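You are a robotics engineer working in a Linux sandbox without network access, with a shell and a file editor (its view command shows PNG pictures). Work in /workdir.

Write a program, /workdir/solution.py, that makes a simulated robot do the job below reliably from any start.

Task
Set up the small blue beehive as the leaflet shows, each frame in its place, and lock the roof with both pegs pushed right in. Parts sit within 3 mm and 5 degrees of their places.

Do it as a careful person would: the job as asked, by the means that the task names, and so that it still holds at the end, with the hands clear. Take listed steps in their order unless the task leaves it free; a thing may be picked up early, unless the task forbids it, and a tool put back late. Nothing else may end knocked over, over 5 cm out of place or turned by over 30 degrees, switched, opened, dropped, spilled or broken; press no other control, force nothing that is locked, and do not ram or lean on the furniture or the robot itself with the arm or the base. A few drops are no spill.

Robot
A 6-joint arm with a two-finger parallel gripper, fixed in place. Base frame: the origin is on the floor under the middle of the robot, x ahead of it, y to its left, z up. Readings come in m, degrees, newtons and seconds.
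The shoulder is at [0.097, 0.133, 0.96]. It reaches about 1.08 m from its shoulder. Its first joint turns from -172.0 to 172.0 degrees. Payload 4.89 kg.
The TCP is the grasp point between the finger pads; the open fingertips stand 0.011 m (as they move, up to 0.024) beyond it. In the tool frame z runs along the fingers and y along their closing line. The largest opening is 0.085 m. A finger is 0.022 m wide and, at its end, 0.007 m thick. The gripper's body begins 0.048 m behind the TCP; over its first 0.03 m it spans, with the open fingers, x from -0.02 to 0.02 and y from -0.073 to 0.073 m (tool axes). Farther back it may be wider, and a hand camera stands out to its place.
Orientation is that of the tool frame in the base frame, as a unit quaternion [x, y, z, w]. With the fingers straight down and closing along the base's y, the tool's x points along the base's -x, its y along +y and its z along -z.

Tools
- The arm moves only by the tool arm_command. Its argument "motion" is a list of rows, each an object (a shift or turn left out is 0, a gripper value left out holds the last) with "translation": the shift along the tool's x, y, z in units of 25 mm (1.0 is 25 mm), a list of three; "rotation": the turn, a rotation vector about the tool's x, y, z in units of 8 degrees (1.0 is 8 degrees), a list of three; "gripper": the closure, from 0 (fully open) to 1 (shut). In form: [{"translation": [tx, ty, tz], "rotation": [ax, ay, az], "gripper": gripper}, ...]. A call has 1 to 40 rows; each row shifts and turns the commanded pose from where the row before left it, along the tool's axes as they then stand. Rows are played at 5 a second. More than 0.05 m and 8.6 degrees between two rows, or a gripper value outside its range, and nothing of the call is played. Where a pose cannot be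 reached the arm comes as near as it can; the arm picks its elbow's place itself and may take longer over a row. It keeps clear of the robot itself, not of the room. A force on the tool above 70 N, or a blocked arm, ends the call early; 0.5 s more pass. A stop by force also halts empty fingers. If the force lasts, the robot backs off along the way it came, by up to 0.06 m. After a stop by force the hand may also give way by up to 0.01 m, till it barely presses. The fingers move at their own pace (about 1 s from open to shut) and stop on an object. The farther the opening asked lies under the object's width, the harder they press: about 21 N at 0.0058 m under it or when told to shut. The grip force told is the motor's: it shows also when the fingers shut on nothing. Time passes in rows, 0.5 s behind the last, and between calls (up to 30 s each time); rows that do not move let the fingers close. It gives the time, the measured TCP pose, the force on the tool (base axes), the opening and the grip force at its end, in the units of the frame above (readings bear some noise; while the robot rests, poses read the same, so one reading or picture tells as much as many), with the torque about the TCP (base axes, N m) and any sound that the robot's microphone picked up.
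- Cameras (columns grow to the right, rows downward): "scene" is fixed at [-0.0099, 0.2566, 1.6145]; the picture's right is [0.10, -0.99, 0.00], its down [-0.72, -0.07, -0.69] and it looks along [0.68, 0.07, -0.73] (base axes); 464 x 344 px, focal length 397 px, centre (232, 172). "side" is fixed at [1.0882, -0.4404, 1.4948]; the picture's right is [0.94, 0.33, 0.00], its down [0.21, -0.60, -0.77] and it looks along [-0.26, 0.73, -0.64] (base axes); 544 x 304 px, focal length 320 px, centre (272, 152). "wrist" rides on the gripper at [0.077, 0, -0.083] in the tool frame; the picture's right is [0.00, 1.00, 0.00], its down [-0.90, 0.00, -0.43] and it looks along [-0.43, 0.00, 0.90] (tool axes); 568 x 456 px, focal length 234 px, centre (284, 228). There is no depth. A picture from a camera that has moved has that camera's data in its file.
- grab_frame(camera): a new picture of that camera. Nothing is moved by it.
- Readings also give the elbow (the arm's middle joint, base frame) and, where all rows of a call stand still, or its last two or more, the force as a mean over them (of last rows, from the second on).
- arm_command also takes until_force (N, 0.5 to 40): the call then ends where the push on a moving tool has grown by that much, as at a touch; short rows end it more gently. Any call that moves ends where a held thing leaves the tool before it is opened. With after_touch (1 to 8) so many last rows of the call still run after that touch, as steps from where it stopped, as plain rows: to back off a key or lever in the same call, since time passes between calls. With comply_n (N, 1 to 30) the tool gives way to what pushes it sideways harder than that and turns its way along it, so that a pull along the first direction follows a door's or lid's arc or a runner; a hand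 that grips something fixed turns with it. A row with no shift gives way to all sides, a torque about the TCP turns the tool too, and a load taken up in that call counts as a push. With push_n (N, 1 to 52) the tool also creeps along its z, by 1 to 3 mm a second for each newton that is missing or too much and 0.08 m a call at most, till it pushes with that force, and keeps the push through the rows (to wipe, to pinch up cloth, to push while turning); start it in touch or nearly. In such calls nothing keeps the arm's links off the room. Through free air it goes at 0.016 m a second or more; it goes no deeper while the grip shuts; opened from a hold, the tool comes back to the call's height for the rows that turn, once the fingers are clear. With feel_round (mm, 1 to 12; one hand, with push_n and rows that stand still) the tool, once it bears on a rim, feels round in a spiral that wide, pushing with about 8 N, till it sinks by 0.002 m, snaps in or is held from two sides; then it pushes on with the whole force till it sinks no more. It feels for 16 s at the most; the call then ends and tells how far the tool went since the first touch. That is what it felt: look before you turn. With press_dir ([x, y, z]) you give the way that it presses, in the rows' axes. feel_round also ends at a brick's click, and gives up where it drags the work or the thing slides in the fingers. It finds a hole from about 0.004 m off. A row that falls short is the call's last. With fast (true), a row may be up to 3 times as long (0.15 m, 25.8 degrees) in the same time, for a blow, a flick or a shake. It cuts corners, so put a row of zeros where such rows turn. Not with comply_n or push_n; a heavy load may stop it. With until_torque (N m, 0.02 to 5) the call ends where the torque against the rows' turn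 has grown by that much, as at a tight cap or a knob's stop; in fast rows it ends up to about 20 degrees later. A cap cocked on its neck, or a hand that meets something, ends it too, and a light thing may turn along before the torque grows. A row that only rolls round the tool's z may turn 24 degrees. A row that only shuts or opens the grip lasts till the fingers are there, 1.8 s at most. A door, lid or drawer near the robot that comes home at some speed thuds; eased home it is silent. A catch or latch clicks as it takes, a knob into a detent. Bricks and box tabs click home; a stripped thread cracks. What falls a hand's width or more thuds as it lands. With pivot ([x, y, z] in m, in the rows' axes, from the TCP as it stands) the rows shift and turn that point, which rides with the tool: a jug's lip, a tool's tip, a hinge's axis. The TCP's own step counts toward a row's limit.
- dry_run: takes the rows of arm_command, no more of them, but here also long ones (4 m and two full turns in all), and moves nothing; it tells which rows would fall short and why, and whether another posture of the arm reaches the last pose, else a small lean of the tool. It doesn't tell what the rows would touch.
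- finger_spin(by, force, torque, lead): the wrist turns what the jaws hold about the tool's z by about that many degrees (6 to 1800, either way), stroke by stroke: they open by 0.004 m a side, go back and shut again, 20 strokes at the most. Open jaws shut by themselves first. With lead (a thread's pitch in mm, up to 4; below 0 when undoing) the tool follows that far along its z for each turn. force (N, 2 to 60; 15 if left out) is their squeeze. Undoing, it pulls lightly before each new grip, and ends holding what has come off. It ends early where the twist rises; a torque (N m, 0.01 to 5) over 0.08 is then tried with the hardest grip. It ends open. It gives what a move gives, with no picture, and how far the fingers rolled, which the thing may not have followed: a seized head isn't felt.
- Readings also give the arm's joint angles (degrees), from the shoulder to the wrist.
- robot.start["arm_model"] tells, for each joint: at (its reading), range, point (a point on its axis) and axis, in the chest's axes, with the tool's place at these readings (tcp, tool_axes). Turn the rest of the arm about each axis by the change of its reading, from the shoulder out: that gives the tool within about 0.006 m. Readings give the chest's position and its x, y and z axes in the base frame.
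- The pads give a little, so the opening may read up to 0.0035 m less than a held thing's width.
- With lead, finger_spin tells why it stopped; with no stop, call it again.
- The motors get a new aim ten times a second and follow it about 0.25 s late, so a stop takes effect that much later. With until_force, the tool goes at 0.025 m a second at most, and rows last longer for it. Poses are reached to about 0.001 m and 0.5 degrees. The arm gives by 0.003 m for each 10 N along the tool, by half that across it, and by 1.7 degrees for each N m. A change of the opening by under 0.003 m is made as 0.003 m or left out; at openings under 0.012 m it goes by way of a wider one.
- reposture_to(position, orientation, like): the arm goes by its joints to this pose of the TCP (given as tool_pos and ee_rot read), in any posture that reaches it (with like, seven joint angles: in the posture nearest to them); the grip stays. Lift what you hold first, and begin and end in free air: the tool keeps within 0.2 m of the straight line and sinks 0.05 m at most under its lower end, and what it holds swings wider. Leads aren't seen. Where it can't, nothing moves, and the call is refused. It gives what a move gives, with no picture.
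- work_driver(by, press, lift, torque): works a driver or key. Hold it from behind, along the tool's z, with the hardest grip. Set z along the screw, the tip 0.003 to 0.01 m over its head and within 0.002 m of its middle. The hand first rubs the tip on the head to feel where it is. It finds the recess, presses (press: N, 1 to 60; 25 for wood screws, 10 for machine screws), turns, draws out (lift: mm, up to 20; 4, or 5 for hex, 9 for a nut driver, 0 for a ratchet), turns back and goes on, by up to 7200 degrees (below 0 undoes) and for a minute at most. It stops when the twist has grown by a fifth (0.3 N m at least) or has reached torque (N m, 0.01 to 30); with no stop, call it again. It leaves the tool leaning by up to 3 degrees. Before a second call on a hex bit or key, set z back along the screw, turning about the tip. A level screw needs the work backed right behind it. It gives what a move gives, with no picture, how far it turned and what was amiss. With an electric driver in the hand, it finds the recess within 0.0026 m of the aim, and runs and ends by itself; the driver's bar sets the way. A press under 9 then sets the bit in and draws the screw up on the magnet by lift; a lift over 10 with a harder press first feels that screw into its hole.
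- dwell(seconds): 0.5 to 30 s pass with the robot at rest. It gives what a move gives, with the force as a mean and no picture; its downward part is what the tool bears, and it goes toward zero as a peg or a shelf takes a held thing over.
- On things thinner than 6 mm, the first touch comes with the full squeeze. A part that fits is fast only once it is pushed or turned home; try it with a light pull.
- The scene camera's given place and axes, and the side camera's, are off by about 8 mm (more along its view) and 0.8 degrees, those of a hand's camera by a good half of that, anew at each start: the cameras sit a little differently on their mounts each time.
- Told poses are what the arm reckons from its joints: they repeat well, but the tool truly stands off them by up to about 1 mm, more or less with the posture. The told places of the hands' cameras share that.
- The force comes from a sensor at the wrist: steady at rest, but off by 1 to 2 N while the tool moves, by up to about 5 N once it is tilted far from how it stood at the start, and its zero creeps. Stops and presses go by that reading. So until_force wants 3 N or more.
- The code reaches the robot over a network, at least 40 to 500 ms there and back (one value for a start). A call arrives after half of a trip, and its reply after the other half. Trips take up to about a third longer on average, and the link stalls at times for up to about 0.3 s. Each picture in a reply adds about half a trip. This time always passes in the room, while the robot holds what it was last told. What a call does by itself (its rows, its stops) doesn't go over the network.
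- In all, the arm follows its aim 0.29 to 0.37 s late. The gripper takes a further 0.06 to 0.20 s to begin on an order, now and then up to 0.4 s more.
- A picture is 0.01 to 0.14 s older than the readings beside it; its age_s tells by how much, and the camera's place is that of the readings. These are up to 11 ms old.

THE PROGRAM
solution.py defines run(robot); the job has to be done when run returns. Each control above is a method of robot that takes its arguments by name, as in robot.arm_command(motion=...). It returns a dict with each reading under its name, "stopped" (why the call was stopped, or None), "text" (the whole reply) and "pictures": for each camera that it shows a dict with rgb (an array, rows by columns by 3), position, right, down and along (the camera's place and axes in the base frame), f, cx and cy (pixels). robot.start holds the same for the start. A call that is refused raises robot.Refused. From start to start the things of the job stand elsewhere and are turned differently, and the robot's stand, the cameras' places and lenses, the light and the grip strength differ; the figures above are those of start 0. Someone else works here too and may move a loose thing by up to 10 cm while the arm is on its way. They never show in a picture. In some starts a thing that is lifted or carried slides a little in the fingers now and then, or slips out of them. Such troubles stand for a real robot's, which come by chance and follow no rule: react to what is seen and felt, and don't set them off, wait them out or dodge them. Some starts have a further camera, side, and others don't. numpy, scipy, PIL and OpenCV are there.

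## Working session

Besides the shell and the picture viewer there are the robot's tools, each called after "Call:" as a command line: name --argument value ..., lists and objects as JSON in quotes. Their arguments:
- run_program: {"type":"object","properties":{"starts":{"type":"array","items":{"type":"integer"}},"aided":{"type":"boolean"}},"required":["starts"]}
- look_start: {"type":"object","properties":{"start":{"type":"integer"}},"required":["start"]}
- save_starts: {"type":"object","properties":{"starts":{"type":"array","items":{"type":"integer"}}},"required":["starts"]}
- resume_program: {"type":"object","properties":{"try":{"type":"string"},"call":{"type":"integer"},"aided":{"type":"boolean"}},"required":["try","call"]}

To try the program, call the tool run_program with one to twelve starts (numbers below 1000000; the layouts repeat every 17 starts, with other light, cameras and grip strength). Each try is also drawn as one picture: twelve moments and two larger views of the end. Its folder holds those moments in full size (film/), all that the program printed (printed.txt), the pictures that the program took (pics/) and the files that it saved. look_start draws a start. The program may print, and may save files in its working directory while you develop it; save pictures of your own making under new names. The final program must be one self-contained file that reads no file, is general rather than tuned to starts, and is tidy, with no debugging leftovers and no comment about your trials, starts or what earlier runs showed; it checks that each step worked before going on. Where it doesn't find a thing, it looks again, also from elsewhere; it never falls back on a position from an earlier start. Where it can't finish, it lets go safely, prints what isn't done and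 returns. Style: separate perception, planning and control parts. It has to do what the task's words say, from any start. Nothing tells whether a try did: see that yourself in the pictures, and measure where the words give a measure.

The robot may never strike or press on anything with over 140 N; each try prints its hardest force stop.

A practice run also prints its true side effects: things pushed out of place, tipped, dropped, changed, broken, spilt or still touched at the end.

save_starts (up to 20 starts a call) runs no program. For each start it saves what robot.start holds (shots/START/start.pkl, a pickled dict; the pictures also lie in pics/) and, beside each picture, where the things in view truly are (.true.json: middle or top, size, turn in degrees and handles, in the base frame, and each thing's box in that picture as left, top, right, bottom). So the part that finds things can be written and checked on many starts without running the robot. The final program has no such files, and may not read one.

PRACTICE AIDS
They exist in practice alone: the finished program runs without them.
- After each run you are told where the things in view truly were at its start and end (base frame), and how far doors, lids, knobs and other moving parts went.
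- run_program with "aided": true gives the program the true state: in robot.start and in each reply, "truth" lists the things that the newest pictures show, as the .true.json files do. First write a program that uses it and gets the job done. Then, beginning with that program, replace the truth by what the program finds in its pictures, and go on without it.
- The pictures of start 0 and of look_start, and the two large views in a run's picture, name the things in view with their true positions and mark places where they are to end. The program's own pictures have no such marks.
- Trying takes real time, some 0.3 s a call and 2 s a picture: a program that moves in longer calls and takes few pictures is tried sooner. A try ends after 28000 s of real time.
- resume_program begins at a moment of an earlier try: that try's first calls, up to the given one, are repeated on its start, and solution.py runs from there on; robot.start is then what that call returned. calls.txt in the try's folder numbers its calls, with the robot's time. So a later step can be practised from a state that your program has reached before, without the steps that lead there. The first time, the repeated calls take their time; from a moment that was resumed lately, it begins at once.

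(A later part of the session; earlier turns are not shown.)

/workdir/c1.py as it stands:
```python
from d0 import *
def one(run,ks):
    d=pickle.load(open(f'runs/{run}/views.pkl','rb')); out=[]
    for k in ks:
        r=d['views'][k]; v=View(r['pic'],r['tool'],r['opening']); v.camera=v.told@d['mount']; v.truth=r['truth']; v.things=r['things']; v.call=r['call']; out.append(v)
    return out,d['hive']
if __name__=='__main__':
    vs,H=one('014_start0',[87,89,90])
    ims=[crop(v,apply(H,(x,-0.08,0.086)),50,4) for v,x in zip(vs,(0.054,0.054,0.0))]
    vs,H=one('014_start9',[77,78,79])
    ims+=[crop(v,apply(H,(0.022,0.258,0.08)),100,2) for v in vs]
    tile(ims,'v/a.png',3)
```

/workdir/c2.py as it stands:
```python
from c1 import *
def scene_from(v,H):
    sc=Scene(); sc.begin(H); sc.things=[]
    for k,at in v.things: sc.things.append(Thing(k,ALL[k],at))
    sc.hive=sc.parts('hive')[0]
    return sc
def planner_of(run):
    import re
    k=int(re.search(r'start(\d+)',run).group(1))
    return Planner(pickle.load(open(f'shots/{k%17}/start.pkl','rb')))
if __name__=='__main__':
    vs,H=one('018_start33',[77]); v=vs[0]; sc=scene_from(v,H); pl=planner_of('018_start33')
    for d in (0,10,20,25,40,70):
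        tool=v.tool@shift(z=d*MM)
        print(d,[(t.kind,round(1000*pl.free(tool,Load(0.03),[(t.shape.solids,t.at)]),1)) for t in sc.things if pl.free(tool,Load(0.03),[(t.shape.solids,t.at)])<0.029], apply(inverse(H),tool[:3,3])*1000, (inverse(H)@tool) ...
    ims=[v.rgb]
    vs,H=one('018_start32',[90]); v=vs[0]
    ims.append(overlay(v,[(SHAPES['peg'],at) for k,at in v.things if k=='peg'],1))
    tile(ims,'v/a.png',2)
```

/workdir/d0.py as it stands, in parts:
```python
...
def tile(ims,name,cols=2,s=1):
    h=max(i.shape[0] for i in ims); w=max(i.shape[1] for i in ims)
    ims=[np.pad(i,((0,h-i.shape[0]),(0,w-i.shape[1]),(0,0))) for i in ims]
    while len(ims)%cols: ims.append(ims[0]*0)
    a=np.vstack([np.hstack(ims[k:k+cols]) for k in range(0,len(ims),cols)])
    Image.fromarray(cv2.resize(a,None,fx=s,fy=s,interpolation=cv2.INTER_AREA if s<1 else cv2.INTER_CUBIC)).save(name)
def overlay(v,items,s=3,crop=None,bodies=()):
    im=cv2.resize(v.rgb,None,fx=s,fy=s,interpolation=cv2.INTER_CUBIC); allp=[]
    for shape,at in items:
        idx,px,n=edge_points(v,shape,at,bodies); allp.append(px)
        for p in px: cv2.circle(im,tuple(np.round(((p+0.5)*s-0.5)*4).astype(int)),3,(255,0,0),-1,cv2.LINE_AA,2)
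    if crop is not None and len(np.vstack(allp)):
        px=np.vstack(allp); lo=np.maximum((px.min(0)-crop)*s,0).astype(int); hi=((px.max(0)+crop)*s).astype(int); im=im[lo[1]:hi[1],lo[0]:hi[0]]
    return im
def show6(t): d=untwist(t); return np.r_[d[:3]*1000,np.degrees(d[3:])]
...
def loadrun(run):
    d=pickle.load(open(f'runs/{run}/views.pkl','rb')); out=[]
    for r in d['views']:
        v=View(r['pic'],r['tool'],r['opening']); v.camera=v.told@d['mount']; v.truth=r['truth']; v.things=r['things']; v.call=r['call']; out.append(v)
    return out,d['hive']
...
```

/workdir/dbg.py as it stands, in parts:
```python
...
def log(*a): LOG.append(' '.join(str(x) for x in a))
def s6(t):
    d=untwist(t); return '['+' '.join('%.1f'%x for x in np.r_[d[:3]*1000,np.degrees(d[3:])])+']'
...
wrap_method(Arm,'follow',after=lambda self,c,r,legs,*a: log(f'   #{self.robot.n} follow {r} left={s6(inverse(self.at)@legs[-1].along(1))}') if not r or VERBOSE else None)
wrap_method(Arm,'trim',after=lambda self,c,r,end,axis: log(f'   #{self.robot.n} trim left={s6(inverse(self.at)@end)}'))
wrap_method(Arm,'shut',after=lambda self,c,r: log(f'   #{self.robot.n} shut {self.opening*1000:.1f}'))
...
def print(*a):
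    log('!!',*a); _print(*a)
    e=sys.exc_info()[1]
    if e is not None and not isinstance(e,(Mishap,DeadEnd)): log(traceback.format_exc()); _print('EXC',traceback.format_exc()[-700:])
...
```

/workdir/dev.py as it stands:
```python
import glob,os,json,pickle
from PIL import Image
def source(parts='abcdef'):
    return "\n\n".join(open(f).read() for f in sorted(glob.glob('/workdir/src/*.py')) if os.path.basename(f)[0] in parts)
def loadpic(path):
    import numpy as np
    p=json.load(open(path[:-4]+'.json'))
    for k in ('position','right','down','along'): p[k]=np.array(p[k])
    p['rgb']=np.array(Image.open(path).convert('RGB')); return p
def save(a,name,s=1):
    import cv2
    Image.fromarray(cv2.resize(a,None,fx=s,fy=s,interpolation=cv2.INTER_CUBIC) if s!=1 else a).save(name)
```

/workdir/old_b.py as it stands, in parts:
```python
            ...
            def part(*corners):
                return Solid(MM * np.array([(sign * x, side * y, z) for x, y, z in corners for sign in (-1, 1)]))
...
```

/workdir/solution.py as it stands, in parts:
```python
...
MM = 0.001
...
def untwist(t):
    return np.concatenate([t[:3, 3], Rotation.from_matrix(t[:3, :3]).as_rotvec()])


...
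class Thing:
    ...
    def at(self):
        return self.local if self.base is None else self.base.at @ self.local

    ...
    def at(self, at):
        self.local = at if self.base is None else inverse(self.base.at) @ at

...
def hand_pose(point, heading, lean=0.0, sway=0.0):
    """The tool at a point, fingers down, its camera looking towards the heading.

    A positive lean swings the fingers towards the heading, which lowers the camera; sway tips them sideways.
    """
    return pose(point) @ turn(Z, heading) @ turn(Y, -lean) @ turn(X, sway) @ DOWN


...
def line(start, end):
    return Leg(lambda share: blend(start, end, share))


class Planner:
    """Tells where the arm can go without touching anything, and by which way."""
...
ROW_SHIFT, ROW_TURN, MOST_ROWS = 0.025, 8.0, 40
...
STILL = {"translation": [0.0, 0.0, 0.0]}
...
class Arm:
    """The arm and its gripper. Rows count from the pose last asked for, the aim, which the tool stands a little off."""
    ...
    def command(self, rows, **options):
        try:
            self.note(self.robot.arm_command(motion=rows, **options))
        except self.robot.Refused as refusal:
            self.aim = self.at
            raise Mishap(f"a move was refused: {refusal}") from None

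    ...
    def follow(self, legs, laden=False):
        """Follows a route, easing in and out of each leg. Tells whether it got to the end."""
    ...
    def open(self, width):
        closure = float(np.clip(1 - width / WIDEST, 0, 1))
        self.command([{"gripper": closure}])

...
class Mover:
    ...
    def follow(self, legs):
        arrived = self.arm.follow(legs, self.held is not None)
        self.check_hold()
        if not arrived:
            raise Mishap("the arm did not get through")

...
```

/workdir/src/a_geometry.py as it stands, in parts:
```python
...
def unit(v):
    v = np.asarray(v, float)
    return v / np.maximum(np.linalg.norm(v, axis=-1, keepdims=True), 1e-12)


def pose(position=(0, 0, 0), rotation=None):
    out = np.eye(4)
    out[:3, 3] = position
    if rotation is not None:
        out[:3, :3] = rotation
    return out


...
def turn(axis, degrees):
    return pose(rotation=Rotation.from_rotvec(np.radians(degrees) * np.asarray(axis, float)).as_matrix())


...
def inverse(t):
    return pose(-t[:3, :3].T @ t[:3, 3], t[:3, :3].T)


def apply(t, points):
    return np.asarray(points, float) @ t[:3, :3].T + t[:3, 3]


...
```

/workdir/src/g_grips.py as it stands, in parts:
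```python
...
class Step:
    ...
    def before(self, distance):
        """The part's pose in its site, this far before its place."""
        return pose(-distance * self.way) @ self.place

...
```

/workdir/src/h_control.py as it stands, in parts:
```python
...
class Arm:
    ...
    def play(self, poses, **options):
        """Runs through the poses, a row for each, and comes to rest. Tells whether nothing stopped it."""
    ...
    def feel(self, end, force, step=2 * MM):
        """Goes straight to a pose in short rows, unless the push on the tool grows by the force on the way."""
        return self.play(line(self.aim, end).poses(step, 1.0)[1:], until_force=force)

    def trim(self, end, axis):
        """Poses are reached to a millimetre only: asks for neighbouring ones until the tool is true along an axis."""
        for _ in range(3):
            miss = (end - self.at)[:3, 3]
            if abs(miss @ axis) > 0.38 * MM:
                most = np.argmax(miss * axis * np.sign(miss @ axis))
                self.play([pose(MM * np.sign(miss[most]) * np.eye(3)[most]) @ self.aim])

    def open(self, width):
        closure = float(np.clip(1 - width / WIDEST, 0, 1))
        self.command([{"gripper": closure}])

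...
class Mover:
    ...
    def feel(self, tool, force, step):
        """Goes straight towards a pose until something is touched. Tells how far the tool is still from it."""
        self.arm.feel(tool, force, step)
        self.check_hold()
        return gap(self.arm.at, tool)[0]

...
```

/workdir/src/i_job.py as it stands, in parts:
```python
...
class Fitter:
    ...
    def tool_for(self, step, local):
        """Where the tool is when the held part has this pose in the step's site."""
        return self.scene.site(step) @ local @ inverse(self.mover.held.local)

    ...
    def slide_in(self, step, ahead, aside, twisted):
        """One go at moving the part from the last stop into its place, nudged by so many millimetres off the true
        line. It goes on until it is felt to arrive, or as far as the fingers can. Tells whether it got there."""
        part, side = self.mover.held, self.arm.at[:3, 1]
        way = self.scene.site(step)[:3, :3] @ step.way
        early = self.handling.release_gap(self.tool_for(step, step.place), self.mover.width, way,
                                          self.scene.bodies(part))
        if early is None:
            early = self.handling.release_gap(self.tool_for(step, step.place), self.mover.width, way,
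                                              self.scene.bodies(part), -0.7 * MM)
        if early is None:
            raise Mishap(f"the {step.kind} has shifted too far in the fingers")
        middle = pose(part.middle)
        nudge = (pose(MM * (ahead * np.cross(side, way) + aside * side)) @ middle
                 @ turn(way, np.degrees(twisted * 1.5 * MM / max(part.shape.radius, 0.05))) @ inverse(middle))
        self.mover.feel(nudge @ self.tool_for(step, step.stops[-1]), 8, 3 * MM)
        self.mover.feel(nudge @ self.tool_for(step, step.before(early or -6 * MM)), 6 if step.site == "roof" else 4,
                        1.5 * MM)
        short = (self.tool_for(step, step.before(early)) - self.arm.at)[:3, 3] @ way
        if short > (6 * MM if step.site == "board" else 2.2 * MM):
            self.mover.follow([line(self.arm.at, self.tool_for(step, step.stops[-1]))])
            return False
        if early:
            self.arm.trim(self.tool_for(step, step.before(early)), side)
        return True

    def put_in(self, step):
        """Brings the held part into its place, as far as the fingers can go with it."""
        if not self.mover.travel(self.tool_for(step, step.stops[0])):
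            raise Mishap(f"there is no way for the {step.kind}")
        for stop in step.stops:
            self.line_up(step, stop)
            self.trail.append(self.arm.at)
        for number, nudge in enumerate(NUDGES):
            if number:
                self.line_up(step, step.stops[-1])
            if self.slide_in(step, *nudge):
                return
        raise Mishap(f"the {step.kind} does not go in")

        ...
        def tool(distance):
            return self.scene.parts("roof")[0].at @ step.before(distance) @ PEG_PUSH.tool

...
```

```bash
cd /workdir && cat > q8.py <<'E'
from c2 import *
from scipy.spatial.transform import Rotation as R
vs,H=loadrun('021_start55')
for i in list(range(18,26))+list(range(62,68))+list(range(75,88)):
    print(i,(vs[i].tool[:3,3]*1000).round(2),R.from_matrix(vs[i].tool[:3,:3]).as_euler('xyz',degrees=True).round(2))
E
python q8.py; sed -n 4,40p runs/021_start55/log.txt | cut -c1-150 | grep -v stopped=; ls exp*.py; head -c 1500 exp2.py
```

```text
18 [669.05 336.06 859.39] [ 179.85   20.24 -135.38]
19 [683.   348.67 855.05] [ 179.88   20.05 -135.26]
20 [682.25 350.19 855.1 ] [ 179.87   20.19 -135.31]
21 [682.24 350.64 854.78] [ 179.81   20.06 -135.34]
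22 [682.24 351.86 855.68] [ 179.86   20.23 -135.38]
23 [683.18 351.52 854.59] [ 179.8    20.07 -135.37]
24 [683.12 351.9  854.92] [ 179.82   20.09 -135.38]
25 [684.04 351.23 855.06] [ 179.86   20.05 -135.38]
62 [720.38 440.07 981.63] [-179.99    0.47 -135.76]
63 [720.49 440.17 977.62] [ 179.72   -0.51 -135.77]
64 [721.4  440.55 899.11] [ 179.73   -0.52 -135.78]
65 [720.02 439.17 898.24] [ 179.73   -0.5  -135.78]
66 [719.78 438.95 900.58] [ 179.67    1.09 -135.76]
67 [719.88 439.14 900.38] [ 179.67    1.09 -135.76]
75 [745.86 413.63 980.82] [ 179.91    0.38 -135.3 ]
76 [746.02 414.51 982.58] [-179.96   -0.62 -135.26]
77 [746.06 414.31 905.  ] [-179.95   -0.6  -135.27]
78 [745.71 413.01 906.72] [ 179.93    1.49 -135.72]
79 [745.51 412.91 906.32] [ 179.93    1.49 -135.72]
80 [745.39 412.91 906.11] [ 179.93    1.48 -135.71]
81 [745.49 412.91 906.12] [ 179.93    1.48 -135.71]
82 [745.7  413.91 906.42] [ 179.93    1.49 -135.72]
83 [745.27 413.81 905.1 ] [ 179.92    1.47 -135.71]
84 [745.14 413.79 905.53] [ 179.92    1.5  -135.65]
85 [745.64 413.94 905.15] [ 179.8     1.07 -135.5 ]
86 [745.74 413.85 904.65] [ 179.8     1.07 -135.5 ]
87 [505.55 691.72 890.82] [ 179.93    1.41 -135.12]
   track gate v[16] True d=[0.2 0.1 0.1 -0.0 0.0 -0.0] 1.00/86
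   #37 feel True left=[0.1 0.9 -0.2 -0.1 0.1 0.1] F=[-0.1  0.5 -0.1] M=[-0.07 -0.03  0.  ]
   track gate v[17] True d=[-0.1 -0.4 -0.4 0.0 0.0 -0.3] 0.71/86 0.72/86 0.72/86 0.72/86
   #39 shut 48.0
   #40 feel True left=[-0.1 0.1 0.4 0.0 0.0 0.0] F=[-0.3  0.6 -0.3] M=[-0.08 -0.05 -0.03]
   track_held gate v18 firm d=[-0.1 0.0 0.2 -0.1 0.0 -0.0] 0.88/144 0.97/144 0.66/148 0.46/152
   track hive v[18] True d=[0.7 -0.1 -0.5 0.0 -0.0 0.0] 0.79/368
   track_held gate v19 firm d=[0.0 -0.2 -0.5 0.0 -0.0 0.0] 0.81/144 0.94/144 0.53/148 0.33/152
   track hive v[19] True d=[-0.4 -0.0 -0.0 -0.0 0.0 -0.0] 0.84/407
   #46 feel False left=[14.6 0.9 38.1 0.1 0.1 -0.1] F=[-0.5  0.7 -0.7] M=[-0.1  -0.06 -0.02]
   slide_in gate (0, 0, 0) FAILED
   track_held gate v20 firm d=[-0.0 -0.0 -0.0 -0.0 0.0 0.0] 0.81/144 0.92/144 0.54/148 0.36/152
   track hive v[20] True d=[-0.0 0.7 0.1 -0.0 0.0 -0.0] 0.86/403
   #50 feel False left=[14.1 -0.3 38.5 0.1 0.1 -0.1] F=[-0.4  0.2 -0.3] M=[-0.09 -0.01  0.01]
   slide_in gate (0, 0, 0) FAILED
   track_held gate v21 firm d=[-0.0 -0.0 0.0 -0.0 0.0 0.0] 0.78/144 0.92/144 0.54/148 0.34/152 0.94/144 0.80/117 0.80/148
   track hive v[21] True d=[-0.1 0.1 -0.0 0.0 0.0 -0.1] 0.84/403
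   #54 feel False left=[6.9 -0.7 15.9 0.1 0.1 -0.1] F=[-0.2 -0.1 -0.2] M=[-0.04  0.01  0.02]
   slide_in gate (1, 0, 0) FAILED
   track_held gate v22 firm d=[-0.0 -0.0 -0.0 0.0 0.0 0.0] 0.80/144 0.97/120 0.79/144 0.35/152 0.95/120 0.82/117 0.81/148
   track hive v[22] True d=[-0.2 0.9 -0.1 0.0 0.0 -0.1] 0.81/407
   #58 feel False left=[13.7 -0.0 38.6 0.2 0.1 0.1] F=[-3.3 -1.2  0.4] M=[-0.1  -0.06  0.01]
   slide_in gate (-1, 0, 0) FAILED
   track_held gate v23 firm d=[0.0 -0.0 0.0 -0.0 -0.0 -0.0] 0.80/144 0.89/144 0.55/148 0.38/152 0.94/144 0.80/117 0.78/148
   track hive v[23] True d=[0.1 0.4 0.0 -0.0 -0.0 0.0] 0.80/401
   #62 feel False left=[13.9 0.1 37.7 0.1 0.1 -0.1] F=[0.1 0.5 0.4] M=[-0.1   0.01  0.  ]
   slide_in gate (0, 1, 0) FAILED
   track_held gate v24 firm d=[0.0 0.0 -0.0 0.0 -0.0 -0.0] 0.80/144 0.92/144 0.54/148 0.35/152 0.94/144 0.80/117 0.79/148
   track hive v[24] True d=[-0.0 0.3 -0.1 0.0 0.0 -0.1] 0.87/403
   #66 feel False left=[14.3 0.1 38.9 0.1 0.1 -0.1] F=[-0.3  0.8 -0.4] M=[-0.12 -0.05  0.  ]
   slide_in gate (0, -1, 0) FAILED
exp1.py
exp2.py
def run(robot):
    arm=Arm.__new__(Arm); arm.robot=robot; arm.note(robot.dwell(seconds=0.5)); arm.aim=arm.at
    Hy=unit((1,1,0)); t0=arm.at.copy()
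    def say(tag,pic=False):
        s=f'{tag} moved {(arm.at-t0)[:3,3]@Hy*1000:.1f} dz {(arm.at-t0)[2,3]*1000:.1f} Fy {arm.force@Hy:.1f} Fz {arm.force[2]:.1f} w {arm.opening*1000:.1f} {(arm.stopped or "")[:20]}'
        if pic:
            r=robot.grab_frame(camera='wrist')
            s+=' '+str([(o['name'][:8],o['centre'],o['yaw'],o['tilt']) for o in r['truth'] if o['name'] in('roof peg','hive body','hive roof') and o['centre'][2]>0.79])
        print(s)
    say('start',True)
    for k in range(1,7):
        arm.play([pose(Hy*k*MM)@t0]); arm.aim=pose(Hy*k*MM)@t0; say(f'push{k}',k in(3,6))
    arm.open(0.02); say('open',True)
    arm.note(robot.dwell(seconds=20)); say('wait',True)
    t1=arm.at.copy()
    arm.play(line(arm.aim,pose(-Hy*0.042)@t1).poses(0.01,3)[1:]); arm.shut()
    arm.feel(pose(-Hy*0.015)@t1,3,1*MM); say('tip',True)
    arm.play(line(arm.aim,pose(-Hy*0.042)@t1).poses(0.002,3)[1:]); say('back',True)
```

```bash
cd /workdir && cat > q6.py <<'E'
from c2 import *
vs,H=loadrun('021_start55')
for i in (3,16,17,18,19,20,21,22,23,24,25,26,27,28,29):
    v=vs[i]
    print(i,[((apply(inverse(H),o['centre'])*1000).round(1).tolist(),o['yaw'],o.get('tilt')) for o in v.truth if 'gate' in o['name'] or 'body' in o['name']],
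      ' EST ',[((apply(inverse(H)@at,(0,0,0.026) if k!='hive' else (0,-0.0165,0.058))*1000).round(1).tolist(),show6(inverse(H)@at)[3:].round(1).tolist()) for k,at in vs[i+1].things[::-1] if k in('gate','hive')])
tile([overlay(vs[i],[(ALL[k],at) for k,at in vs[i+1].things if k in('gate','hive')],2) for i in (19,22)],'v/a.png',2,0.8)
E
python q6.py; sed -n 40,56p runs/021_start55/log.txt | cut -c1-150 | grep -v stopped=
```

```text
3 [([298.7, -140.2, 26.4], -45.0, 0), ([0.7, -17.2, 58.4], -45.0, 0)]  EST  [([2.8, -14.7, 50.7], [0.0, -0.0, -0.1])]
16 [([298.7, -140.2, 26.4], -45.0, 0), ([0.7, -17.2, 58.4], -45.0, 0)]  EST  [([298.6, -139.5, 26.1], [-0.0, -0.0, 0.2]), ([-0.0, -16.5, 58.0], [0.0, 0.0, 0.0])]
17 [([298.7, -140.2, 26.4], -45.0, 0), ([0.7, -17.2, 58.4], -45.0, 0)]  EST  [([0.9, -90.6, 77.3], [0.2, 0.1, -0.2]), ([-0.0, -16.5, 58.0], [0.0, 0.0, 0.0])]
18 [([0.9, -90.8, 78.3], -45.0, 0), ([0.7, -17.2, 58.4], -45.0, 0)]  EST  [([1.7, -71.9, 73.2], [-0.0, 0.1, -0.1]), ([0.7, -16.7, 57.5], [0.0, -0.0, 0.0])]
19 [([1.6, -71.7, 73.3], -45.0, 0), ([0.7, -17.2, 58.4], -45.0, 0)]  EST  [([0.1, -71.4, 72.8], [0.1, 0.1, -0.1]), ([0.3, -16.7, 57.5], [0.0, -0.0, 0.0])]
20 [([0.2, -71.7, 73.3], -45.0, 0), ([0.0, -16.5, 58.4], -45.0, 0)]  EST  [([-0.2, -71.2, 72.4], [-0.0, 0.2, -0.1]), ([0.3, -16.0, 57.5], [0.0, -0.0, -0.0])]
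21 [([-0.6, -71.0, 73.3], -45.0, 0), ([0.0, -16.5, 58.4], -45.0, 0)]  EST  [([-1.1, -70.3, 73.4], [0.2, 0.1, -0.2]), ([0.2, -15.8, 57.5], [0.0, 0.0, -0.1])]
22 [([-1.3, -70.3, 74.3], -45.0, 0), ([0.0, -15.1, 58.4], -45.0, 0)]  EST  [([-0.2, -69.9, 72.3], [-0.0, 0.2, -0.1]), ([-0.0, -15.0, 57.4], [0.0, 0.0, -0.2])]
23 [([-0.6, -69.6, 73.3], -45.0, 1), ([0.0, -15.1, 58.4], -45.0, 0)]  EST  [([-0.5, -69.7, 72.6], [-0.0, 0.2, -0.2]), ([0.1, -14.6, 57.5], [0.0, -0.0, -0.1])]
24 [([-0.6, -69.6, 73.3], -45.0, 0), ([0.0, -15.1, 58.4], -45.0, 0)]  EST  [([0.7, -69.6, 72.7], [-0.0, 0.1, -0.2]), ([0.1, -14.3, 57.4], [0.0, 0.0, -0.2])]
25 [([0.9, -69.6, 73.3], -45.0, 0), ([0.0, -15.1, 58.4], -45.0, 0)]  EST  [([0.3, -68.7, 73.4], [0.3, -0.0, -0.2]), ([0.2, -14.2, 57.6], [0.0, 0.0, -0.2])]
26 [([0.1, -68.9, 74.3], -45.0, 0), ([0.0, -13.7, 58.4], -45.0, 0)]  EST  [([-0.8, -68.5, 72.9], [0.2, -0.0, -0.4]), ([-0.0, -13.4, 57.5], [0.1, 0.0, -0.4])]
27 [([-0.6, -68.2, 74.3], -45.0, 0), ([0.0, -13.7, 58.4], -45.0, 0)]  EST  [([-0.7, -68.8, 37.4], [0.0, -0.0, -0.4]), ([-0.3, -13.3, 57.5], [0.0, -0.0, -0.4])]
28 [([-1.3, -68.9, 38.3], -45.0, 0), ([0.0, -13.7, 58.4], -45.0, 0)]  EST  [([-0.6, -69.0, 37.1], [0.1, 0.0, -0.5]), ([0.0, -13.0, 57.6], [0.0, -0.0, -0.4])]
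29 [([-1.3, -68.9, 38.3], -45.0, 0), ([0.0, -13.7, 58.4], -45.0, 0)]  EST  [([-0.6, -69.0, 37.1], [0.1, 0.0, -0.5]), ([0.0, -13.0, 57.6], [0.0, -0.0, -0.4])]
   slide_in gate (0, -1, 0) FAILED
   track_held gate v25 firm d=[-0.0 -0.0 0.0 -0.0 0.0 -0.0] 0.79/144 0.93/144 0.53/148 0.36/152 0.94/144 0.80/117 0.79/148
   track hive v[25] True d=[0.1 0.1 0.1 0.0 0.0 0.0] 0.86/406
   #70 feel False left=[9.8 0.1 26.4 0.1 0.1 0.0] F=[-3.6 -1.5 -0.5] M=[-0.2  -0.07  0.05]
   slide_in gate (0, 0, 1) FAILED
   track_held gate v26 firm d=[0.0 0.0 -0.0 0.0 -0.0 0.0] 0.82/144 0.93/136 0.55/148 0.37/152
   track hive v[26] True d=[-0.1 0.8 -0.1 0.0 0.0 -0.3] 0.88/411
   #74 feel False left=[13.3 -0.2 37.1 -0.1 0.0 -0.3] F=[-3.4 -0.5  0. ] M=[-0.18 -0.01 -0.09]
   slide_in gate (0, 0, -1) FAILED
   track_held gate v27 firm d=[-0.0 -0.0 0.0 -0.0 0.0 0.0] 0.79/144 0.92/144 0.55/148 0.36/152 0.94/144 0.81/117 0.81/148
   track hive v[27] True d=[-0.2 0.1 -0.0 -0.0 -0.0 0.0] 0.81/406
   #78 feel False left=[3.3 -0.1 5.0 -0.1 0.2 0.1] F=[-0.2  0.9  0.8] M=[-0.15 -0.04 -0.02]
   track hive v[28] True d=[0.3 0.2 0.1 -0.0 0.0 -0.0] 0.89/503
   track_placed gate v[28] True d=[-0.2 -0.4 -0.4 0.1 0.1 -0.0] 0.73/122 0.80/122 0.67/159 0.67/169 0.59/150
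```

View /workdir/v/a.png

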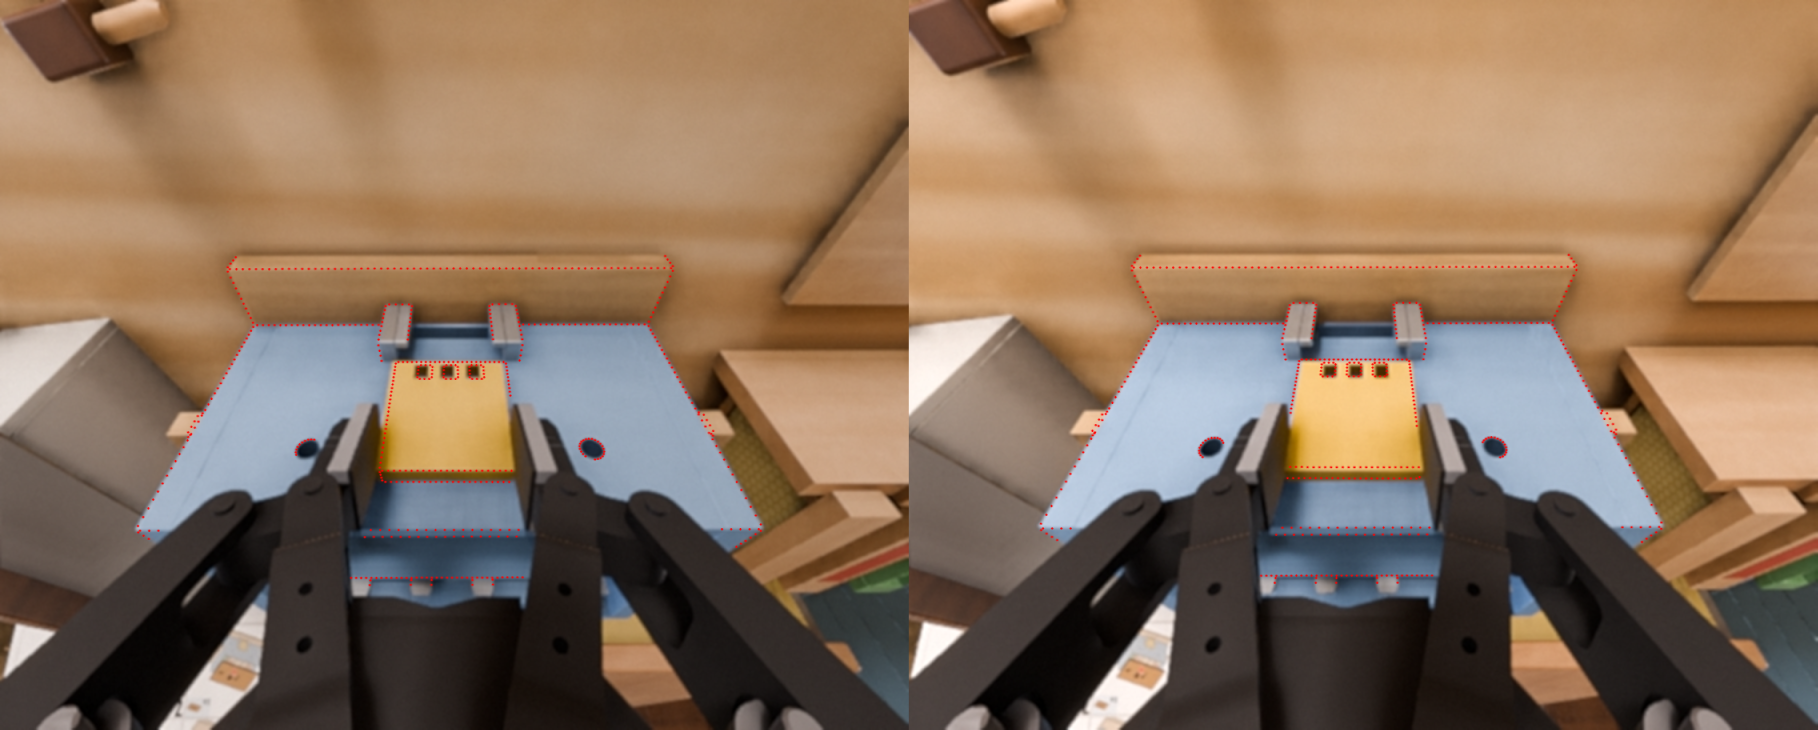

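```bash
cd /workdir && cat > exp3.py <<'E'
def run(robot):
    pl=Planner(robot.start); arm=Arm(robot,pl.bracket)
    goal=hand_pose(np.array((0.72,0.40,1.0)),45,0)
    arm.follow([line(arm.at,goal)])
    t0=arm.at.copy()
    def step(v,n=1,**k):
        d=arm.at[:3,:3].T@(np.array(v)*MM)
        arm.command([{"translation":(d/ROW_SHIFT).tolist()}]*n+[STILL]*2,**k)
        return '('+' '.join('%.2f'%x for x in (arm.at-t0)[:3,3]*1000)+')'
    print('start',(t0[:3,3]*1000).round(2),untwist(inverse(t0)@goal).round(4))
    print('x+',' '.join(step((0.2,0,0)) for _ in range(12)))
    print('x-',' '.join(step((-0.2,0,0)) for _ in range(12)))
    print('y+',' '.join(step((0,0.2,0)) for _ in range(12)))
    print('y-',' '.join(step((0,-0.2,0)) for _ in range(12)))
    print('z-',' '.join(step((0,0,-1.5),2,until_force=5) for _ in range(10)))
    print('z+',' '.join(step((0,0,1.5),2,until_force=5) for _ in range(10)))
    print('still',' '.join(step((0,0,0)) for _ in range(4)))
    out=[]
    for _ in range(10):
        arm.command([{"rotation":[0,0.15/ROW_TURN,0]}]+[STILL]*2); d=untwist(inverse(t0)@arm.at); out.append('(%.2f %.2f %.2f|%.2f %.2f %.2f)'%(*d[:3]*1000,*np.degrees(d[3:])))
    print('rot',*out)
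E
python - <<'E'
from dev import source
open('solution.py','w').write(source('abcdefghi')+open('exp3.py').read())
E
```

```text
(no output)
```

Call:
run_program --starts '[55]' --aided true

```text
start 55: the program ran to its end; ended at 114 s after 83 calls; force stops 0; side effects: none; picture: runs/022_start55/film.png
truly, at the start (base frame, m): red-marked honey frame middle [0.537, 0.658, 0.806], turned -45.0 degrees; pale wax frame middle [0.634, 0.561, 0.806], turned -45.0 degrees; pale wax frame middle [0.504, 0.691, 0.806], turned -45.0 degrees; red-marked honey frame middle [0.602, 0.593, 0.806], turned -45.0 degrees; frame feeder middle [0.569, 0.626, 0.806], turned -45.0 degrees; entrance gate middle [0.854, 0.1, 0.778], turned -45.0 degrees; crown board middle [0.449, 0.499, 0.766], turned -45.0 degrees; queen cage middle [0.957, 0.038, 0.779], turned -25.0 degrees; cork bung middle [0.851, 0.153, 0.763], turned 138.0 degrees; hive roof middle [0.957, 0.275, 0.811], turned 52.0 degrees; roof peg middle [0.611, 0.222, 0.76], turned 126.0 degrees; roof peg middle [0.691, 0.206, 0.76], turned 57.0 degrees
truly, at the end (base frame, m): red-marked honey frame middle [0.537, 0.658, 0.806], turned -45.0 degrees; pale wax frame middle [0.634, 0.561, 0.806], turned -45.0 degrees; pale wax frame middle [0.504, 0.691, 0.806], turned -45.0 degrees; red-marked honey frame middle [0.602, 0.593, 0.806], turned -45.0 degrees; frame feeder middle [0.569, 0.626, 0.806], turned -45.0 degrees; entrance gate middle [0.854, 0.1, 0.778], turned -45.0 degrees; crown board middle [0.449, 0.499, 0.766], turned -45.0 degrees; queen cage middle [0.957, 0.038, 0.779], turned -25.0 degrees; cork bung middle [0.851, 0.153, 0.763], turned 138.0 degrees; hive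 roof middle [0.957, 0.275, 0.811], turned 52.0 degrees; roof peg middle [0.611, 0.222, 0.76], turned 126.0 degrees; roof peg middle [0.691, 0.206, 0.76], turned 57.0 degrees; hive body middle [0.731, 0.398, 0.81], turned -45.0 degrees; hive board middle [0.704, 0.371, 0.791], turned -45.0 degrees
start [ 720.2  399.4 1000.6] [-0.0003  0.0006  0.0006  0.0029  0.0034  0.0031]
x+ (0.00 0.00 0.00) (0.00 -0.10 0.00) (0.90 0.40 -0.30) (0.90 0.30 -0.20) (0.90 0.30 -0.30) (0.90 0.30 -0.20) (0.90 0.30 -0.20) (0.90 0.30 -0.30) (0.90 0.30 -0.30) (0.90 0.30 -0.30) (1.70 0.90 -0.30) (1.70 0.90 -0.30)
x- (1.70 0.90 -0.30) (1.70 0.90 -0.30) (1.70 0.90 -0.30) (0.80 0.40 -0.40) (0.80 0.40 -0.40) (0.80 0.40 -0.40) (0.80 0.40 -0.40) (0.80 0.40 -0.40) (0.80 0.40 -0.40) (0.80 0.40 -0.40) (0.80 0.40 -0.40) (0.20 -0.10 0.00)
y+ (0.10 0.00 0.00) (0.10 0.00 0.00) (-0.50 0.80 -0.30) (-0.50 0.80 -0.30) (0.40 1.40 -0.10) (0.40 1.40 -0.10) (0.40 1.40 -0.10) (0.40 1.40 -0.10) (0.40 1.40 -0.10) (-0.20 2.20 -0.30) (-0.20 2.20 -0.20) (-0.20 2.20 -0.20)
y- (-0.20 2.20 -0.20) (-0.20 2.20 -0.30) (-0.20 2.20 -0.20) (0.50 1.40 -0.20) (0.50 1.40 -0.30) (0.50 1.40 -0.30) (0.50 1.40 -0.30) (0.50 1.40 -0.30) (0.50 1.40 -0.30) (0.40 1.40 -0.30) (0.50 1.40 -0.30) (-0.10 -0.10 -0.20)
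z- (-0.10 0.00 -3.50) (0.00 0.10 -6.20) (-0.30 -0.10 -9.10) (0.10 -0.20 -12.20) (0.00 -0.20 -15.30) (-0.20 0.00 -18.20) (-0.10 -0.30 -21.20) (-0.10 -0.20 -24.30) (-0.20 -0.20 -27.30) (-0.20 -0.30 -30.30)
z+ (0.00 -0.20 -27.00) (0.00 0.00 -24.20) (0.00 -0.20 -21.00) (-0.40 0.60 -18.20) (-0.50 0.30 -15.50) (-0.40 0.50 -12.50) (-0.30 0.60 -9.20) (-0.10 0.60 -6.30) (-0.40 0.50 -3.80) (-0.20 0.50 -0.50)
still (-0.10 0.50 -0.50) (-0.20 0.50 -0.50) (-0.10 0.40 -0.50) (-0.20 0.50 -0.50)
rot (-0.28 0.42 0.50|0.00 0.00 0.00) (-0.35 0.49 0.50|0.35 0.64 0.04) (-0.35 0.49 0.50|0.35 0.64 0.04) (-0.35 0.49 0.50|0.35 0.64 0.04) (-0.35 0.35 0.10|0.18 1.07 0.15) (-0.50 0.35 0.10|0.18 1.07 0.15) (-0.42 0.28 0.10|0.18 1.07 0.15) (-0.50 0.35 0.10|0.18 1.07 0.15) (-0.50 0.35 0.10|0.11 1.53 0.15) (-0.50 0.35 0.10|0.11 1.53 0.15)
```

```bash
cd /workdir && python - <<'E'
p='src/h_control.py'; s=open(p).read()
old=s[s.index('    def trim(self'):s.index('    def open(self')]
new='''    def trim(self, end, axes, slack):
        """Poses are reached to a millimetre only: asks for others nearby until the tool is true along these axes."""
        for _ in range(4):
            miss = axes @ (end - self.at)[:3, 3]
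            if np.linalg.norm(miss) < slack:
                break
            self.play([pose(miss @ axes) @ self.aim])

'''
s=s.replace(old,new); open(p,'w').write(s)
p='src/i_job.py'; s=open(p).read()
old=s[s.index('        middle = pose(part.middle)\n        nudge'):s.index('    def put_in(self')]
new='''        middle, across = pose(part.middle), np.array([unit(np.cross(side, way)), side])
        spin = turn(way, np.degrees(twisted * 1.5 * MM / max(part.shape.radius, 0.05)))
        start = pose(MM * np.array([ahead, aside]) @ across) @ middle @ spin @ inverse(middle) @ last_stop
        self.mover.feel(start, 8, 3 * MM)
        self.arm.trim(start, across, 0.55 * MM)
        end = self.tool_for(step, step.before(early))
        depth = (end - self.arm.at)[:3, 3] @ way + (0 if early else 6 * MM)
        self.mover.feel(pose(depth * way) @ self.arm.aim, 6 if step.site == "roof" else 4, 1.5 * MM)
        if (end - self.arm.at)[:3, 3] @ way > (6 * MM if step.site == "board" else 2.2 * MM):
            self.mover.follow([line(self.arm.at, last_stop)])
            return False
        if early:
            self.arm.trim(end, across[1:], 0.4 * MM)
        return True

'''
s=s.replace(old,new)
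s=s.replace('''        part, side = self.mover.held, self.arm.at[:3, 1]
        way =''','''        part, side, last_stop = self.mover.held, self.arm.at[:3, 1], self.tool_for(step, step.stops[-1])
        way =''')
open(p,'w').write(s)
p='dbg.py'; s=open(p).read()
s=s.replace("lambda self,c,r,end,axis: log(f'   #{self.robot.n} trim left={s6(inverse(self.at)@end)}'))","lambda self,c,r,end,axes,slack: log(f'   #{self.robot.n} trim n={self.robot.n-c[0]} from={c[1]} to={(axes@(end-self.at)[:3,3]*1000).round(2)}'),before=lambda self,end,axes,slack:(self.robot.n,(axes@(end-self.at)[:3,3]*1000).round(2)))")
open(p,'w').write(s)
E
sed -n '/def slide_in/,/def put_in/p' src/i_job.py; grep -n "" runs/021_start57/log.txt | sed -n 68,135p | cut -c1-170 | grep -v "stopped=stopped"
```

```text
    def slide_in(self, step, ahead, aside, twisted):
        """One go at moving the part from the last stop into its place, nudged by so many millimetres off the true
        line. It goes on until it is felt to arrive, or as far as the fingers can. Tells whether it got there."""
        part, side, last_stop = self.mover.held, self.arm.at[:3, 1], self.tool_for(step, step.stops[-1])
        way = self.scene.site(step)[:3, :3] @ step.way
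        early = self.handling.release_gap(self.tool_for(step, step.place), self.mover.width, way,
                                          self.scene.bodies(part))
        if early is None:
            early = self.handling.release_gap(self.tool_for(step, step.place), self.mover.width, way,
                                              self.scene.bodies(part), -0.7 * MM)
        if early is None:
            raise Mishap(f"the {step.kind} has shifted too far in the fingers")
        middle, across = pose(part.middle), np.array([unit(np.cross(side, way)), side])
        spin = turn(way, np.degrees(twisted * 1.5 * MM / max(part.shape.radius, 0.05)))
        start = pose(MM * np.array([ahead, aside]) @ across) @ middle @ spin @ inverse(middle) @ last_stop
        self.mover.feel(start, 8, 3 * MM)
        self.arm.trim(start, across, 0.55 * MM)
        end = self.tool_for(step, step.before(early))
        depth = (end - self.arm.at)[:3, 3] @ way + (0 if early else 6 * MM)
        self.mover.feel(pose(depth * way) @ self.arm.aim, 6 if step.site == "roof" else 4, 1.5 * MM)
        if (end - self.arm.at)[:3, 3] @ way > (6 * MM if step.site == "board" else 2.2 * MM):
            self.mover.follow([line(self.arm.at, last_stop)])
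            return False
        if early:
            self.arm.trim(end, across[1:], 0.4 * MM)
        return True

    def put_in(self, step):
68:   track wax frame v[42] True d=[0.1 0.1 -0.1 -0.0 0.0 0.1] 0.97/109
69:   #118 feel True left=[0.5 -0.7 -0.2 -0.3 0.0 -0.2] F=[-0.6  0.1 -0.1] M=[-0.03 -0.08  0.  ]
70:   track wax frame v[43] True d=[0.2 -0.3 -0.0 -0.0 0.0 -0.1] 0.94/109
71:   #120 feel True left=[0.8 -1.0 -0.2 -0.3 0.0 -0.1] F=[-0.5  0.  -0.4] M=[ 0.   -0.06  0.  ]
72:   track wax frame v[44] True d=[-0.0 -0.0 -0.1 -0.0 0.0 0.0] 0.95/109
73:   #122 shut 22.1
74:   #123 feel True left=[0.4 -1.1 -0.8 0.0 0.0 0.0] F=[-0.6 -0.3 -1. ] M=[ 0.06 -0.09  0.01]
75:   track_held wax frame v45 SLID [-0.2 -1.4 3.8 -3.0 -0.3 -0.3] d=[-0.2 -1.4 3.8 -3.0 -0.3 -0.3] 0.66/91 0.63/95 0.72/93 0.64/95 0.73/95 0.71/95 0.71/95 0.77/105 0.72/
76:   track hive v[45] True d=[-0.3 0.1 0.0 0.0 0.0 0.0] 0.91/563
77:   track_held wax frame v46 SLID [0.1 0.4 -1.1 0.8 -0.0 0.1] d=[0.1 0.4 -1.1 0.8 -0.0 0.1] 0.69/102 0.86/100 0.85/100 0.76/86
78:   track hive v[46] True d=[0.4 -0.1 -0.1 -0.0 -0.0 -0.0] 0.89/642
80:   #128 feel False left=[3.0 -0.5 46.6 -0.2 0.8 -0.2] F=[-0.3 -0.4  0.6] M=[ 0.04 -0.08  0.02]
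82:   #129 feel False left=[3.4 -0.7 46.3 0.1 0.5 -0.2] F=[-1.4 -0.9  1.7] M=[ 0.06 -0.04  0.04]
83:!! wax frame in slot 2: the wax frame met something on its way
84:   recover held=wax frame holds=True part [-36.   2. 140.]
85:   #130 feel True left=[0.5 -0.0 -0.3 0.1 -0.3 0.0] F=[-0.9 -0.6 -0.4] M=[ 0.08 -0.12  0.  ]
86:   track_held wax frame v47 SLID [0.0 0.3 -0.9 1.3 0.1 0.2] d=[0.0 0.3 -0.9 1.3 0.1 0.2] 0.75/93 0.92/95 0.89/95 0.85/86
88:   #135 feel False left=[1.5 -0.2 9.0 -0.0 -0.0 0.0] F=[-0.5 -0.1 -0.1] M=[ 0.01 -0.04  0.02]
89:   track wax frame v[48] True d=[-0.2 2.1 0.1 -0.0 -0.0 0.1] 1.00/109
90:   let_go False off=[-0.2 2.1 0.1 -0.0 -0.0 0.1]
91:== wax frame in slot 2 #138 t=306
92:   plan wax frame in slot 2 z1.0 cost 0.6 w22 open36 at [-366.8 29.9 97.7 0.0 0.0 -0.0]
93:   track wax frame v[49] True d=[0.2 -0.2 -0.2 -0.0 0.0 0.0] 0.88/109
94:   #143 feel True left=[0.9 -0.3 0.5 -0.0 0.3 0.1] F=[-0.8 -0.4  0.4] M=[ 0.05 -0.09  0.  ]
95:   track wax frame v[50] True d=[-0.2 0.1 -0.4 -0.0 -0.0 0.1] 0.97/109
96:   #145 feel True left=[0.8 -0.1 -0.1 -0.0 0.3 0.1] F=[-0.5 -0.4  0.1] M=[ 0.04 -0.06  0.01]
97:   track wax frame v[51] True d=[-0.0 0.4 -0.2 -0.0 0.0 -0.0] 0.97/102
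98:   #147 shut 22.1
99:   #148 feel True left=[1.0 0.4 0.3 0.0 0.0 0.0] F=[-0.4 -0.6 -1. ] M=[ 0.07 -0.04  0.  ]
100:   track_held wax frame v52 SLID [-0.2 -1.6 3.9 -3.2 -0.9 -0.2] d=[-0.2 -1.6 3.9 -3.2 -0.9 -0.2] 0.67/92 0.74/93 0.63/95 0.65/95 0.73/93 0.64/95 0.63/95 0.82/105 0.82
101:   track hive v[52] True d=[-0.4 0.1 -0.1 0.0 -0.0 0.0] 0.90/567
102:   track_held wax frame v53 SLID [0.1 0.4 -1.3 0.9 0.1 0.1] d=[0.1 0.4 -1.3 0.9 0.1 0.1] 0.70/105 0.82/101 0.83/101 0.66/94
103:   track hive v[53] True d=[0.3 -0.0 0.1 -0.0 -0.0 -0.1] 0.88/641
105:   #153 feel False left=[2.5 -1.2 46.9 0.1 0.5 -0.1] F=[-0.3 -1.1  1.3] M=[ 0.07 -0.04 -0.02]
107:   #154 feel False left=[2.7 -1.1 46.1 0.2 0.5 -0.1] F=[-0.6 -1.   1.4] M=[ 0.09 -0.09 -0.01]
108:!! wax frame in slot 2: the wax frame met something on its way
109:   recover held=wax frame holds=True part [-37.   1. 140.]
110:   #155 feel True left=[-0.3 -0.7 -0.3 0.1 -0.4 0.1] F=[-0.8 -0.2 -0.6] M=[ 0.01 -0.1   0.01]
111:   #156 follow False left=[-3.8 -0.9 5.5 0.1 -0.8 -0.0]
112:!! while putting it back: the arm did not get through
114:   #157 feel False left=[4.1 -1.5 140.3 -0.2 0.2 0.0] F=[-1.1 -1.7  1.3] M=[ 0.1  -0.02 -0.03]
115:   stray wax frame v[54, 55, 56, 57, 58] near [-367.   26.] [-368.   36.  100.] tilt 40
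116:   refit wax frame v[54, 55, 56, 57, 58, 59, 60, 61] True d=[-0.0 0.3 -0.3 -0.0 -0.0 0.0] 0.90/1423 0.90/1423 0.35/1668 0.35/1668 0.90/1423 0.90/1423
117:== wax frame in slot 2 #175 t=395
118:   track hive v[62, 63, 64] True d=[-0.1 0.2 0.1 0.0 0.0 -0.0] 0.86/1945
119:   plan wax frame in slot 2 z1.0 cost 2.1 w22 open36 at [-183.1 31.9 97.0 -0.0 0.0 0.1]
120:   track wax frame v[65] True d=[0.2 0.5 0.1 -0.0 0.0 -0.0] 0.94/109
121:   #186 feel True left=[1.5 0.5 0.2 -0.2 -0.0 -0.4] F=[-0.4 -0.5 -0.5] M=[ 0.06 -0.03  0.  ]
122:   track wax frame v[66] True d=[0.1 -1.0 0.1 0.0 0.0 0.1] 0.91/109
123:   #188 feel True left=[-0.4 0.8 0.3 -0.2 -0.0 -0.4] F=[ 0.  -0.5 -0.4] M=[ 0.05  0.03 -0.01]
124:   track wax frame v[67] True d=[0.1 0.1 0.1 0.0 0.0 -0.0] 0.92/109
125:   #190 shut 22.1
126:   #191 feel True left=[0.1 0.4 -0.4 0.0 -0.0 -0.1] F=[-0.5  0.1 -0.4] M=[-0.02 -0.03 -0.01]
127:   track_held wax frame v68 SLID [-0.1 -0.9 4.1 -0.5 0.0 -0.1] d=[-0.1 -0.9 4.1 -0.5 0.0 -0.1] 0.68/96 0.77/98 0.82/98 0.77/98
128:   track hive v[68] True d=[-0.1 -0.0 -0.1 -0.0 -0.0 0.0] 0.92/530
129:   track_held wax frame v69 SLID [0.1 0.6 -3.6 -0.4 0.1 0.2] d=[0.1 0.6 -3.6 -0.4 0.1 0.2] 0.70/97 0.90/98 0.90/98 0.73/97
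130:   track hive v[69] True d=[0.1 0.2 -0.0 0.0 -0.0 0.1] 0.93/534
131:   track_held wax frame v70 firm d=[-0.0 0.0 0.0 0.0 -0.0 0.0] 0.76/98 0.76/98 0.76/98 0.76/98 0.76/98 0.77/98 0.76/98
132:   track hive v[70] True d=[0.0 -0.2 0.1 -0.0 -0.0 -0.1] 0.87/593
133:   track_held wax frame v71 firm d=[-0.0 -0.0 0.0 -0.0 0.0 -0.0] 0.92/90
134:   track hive v[71] True d=[-0.0 -0.2 -0.2 -0.0 0.0 0.0] 0.94/616
```

```bash
cd /workdir && cat > q6.py <<'E'
from c2 import *
vs,H=loadrun('021_start57')
def held(v):
    return min(((k,at) for k,at in v.things if 'frame' in k or k=='feeder'),key=lambda p:np.linalg.norm(p[1][:3,3]-v.tool[:3,3]))
ims=[]
for i in (45,46,52,53,68,69,70):
    v=vs[i]; k,at=held(v); k2,at2=held(vs[i+1])
    loc=inverse(v.tool)@at; loc2=inverse(vs[i+1].tool)@at2
    o=min(v.truth,key=lambda o:np.linalg.norm(np.array(o['centre'])-at[:3,3]))
    print(i,'truth',(apply(inverse(v.tool),o['centre'])*1000).round(1),o['tilt'],'before',(apply(loc,(0,0,-0.0425))*1000).round(1),'after',(apply(loc2,(0,0,-0.0425))*1000).round(1))
    if i in (45,68):
        for l in (loc,loc2): ims.append(overlay(v,[(ALL[k],v.tool@l)],4)[500:1500,900:1400])
tile(ims,'v/a.png',4,0.85)
E
python q6.py
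```

```text
45 truth [ 0.9 -1.  58.7] 0 before [ 0.7  0.  58.5] after [ 4.3 -0.1 54.7]
46 truth [ 0.7 -0.3 57.8] 3 before [ 4.3 -0.1 54.7] after [ 3.4 -0.2 55.8]
52 truth [ 0.9 -0.8 58.5] 0 before [ 0.4  0.  59. ] after [ 4.3 -0.4 55. ]
53 truth [ 0.7 -0.1 59.2] 3 before [ 4.3 -0.4 55. ] after [-26.9 -94.2 215.8]
68 truth [-0.4 -0.8 59.3] 0 before [-0.4 -0.  58.9] after [ 0.9  0.1 54.8]
69 truth [-0.6 -0.2 58.8] 0 before [ 0.9  0.1 54.8] after [ 0.7  0.1 58.4]
70 truth [ 0.4 -0.5 59.6] 1 before [ 0.7  0.1 58.4] after [ 0.6  0.1 58.4]
```

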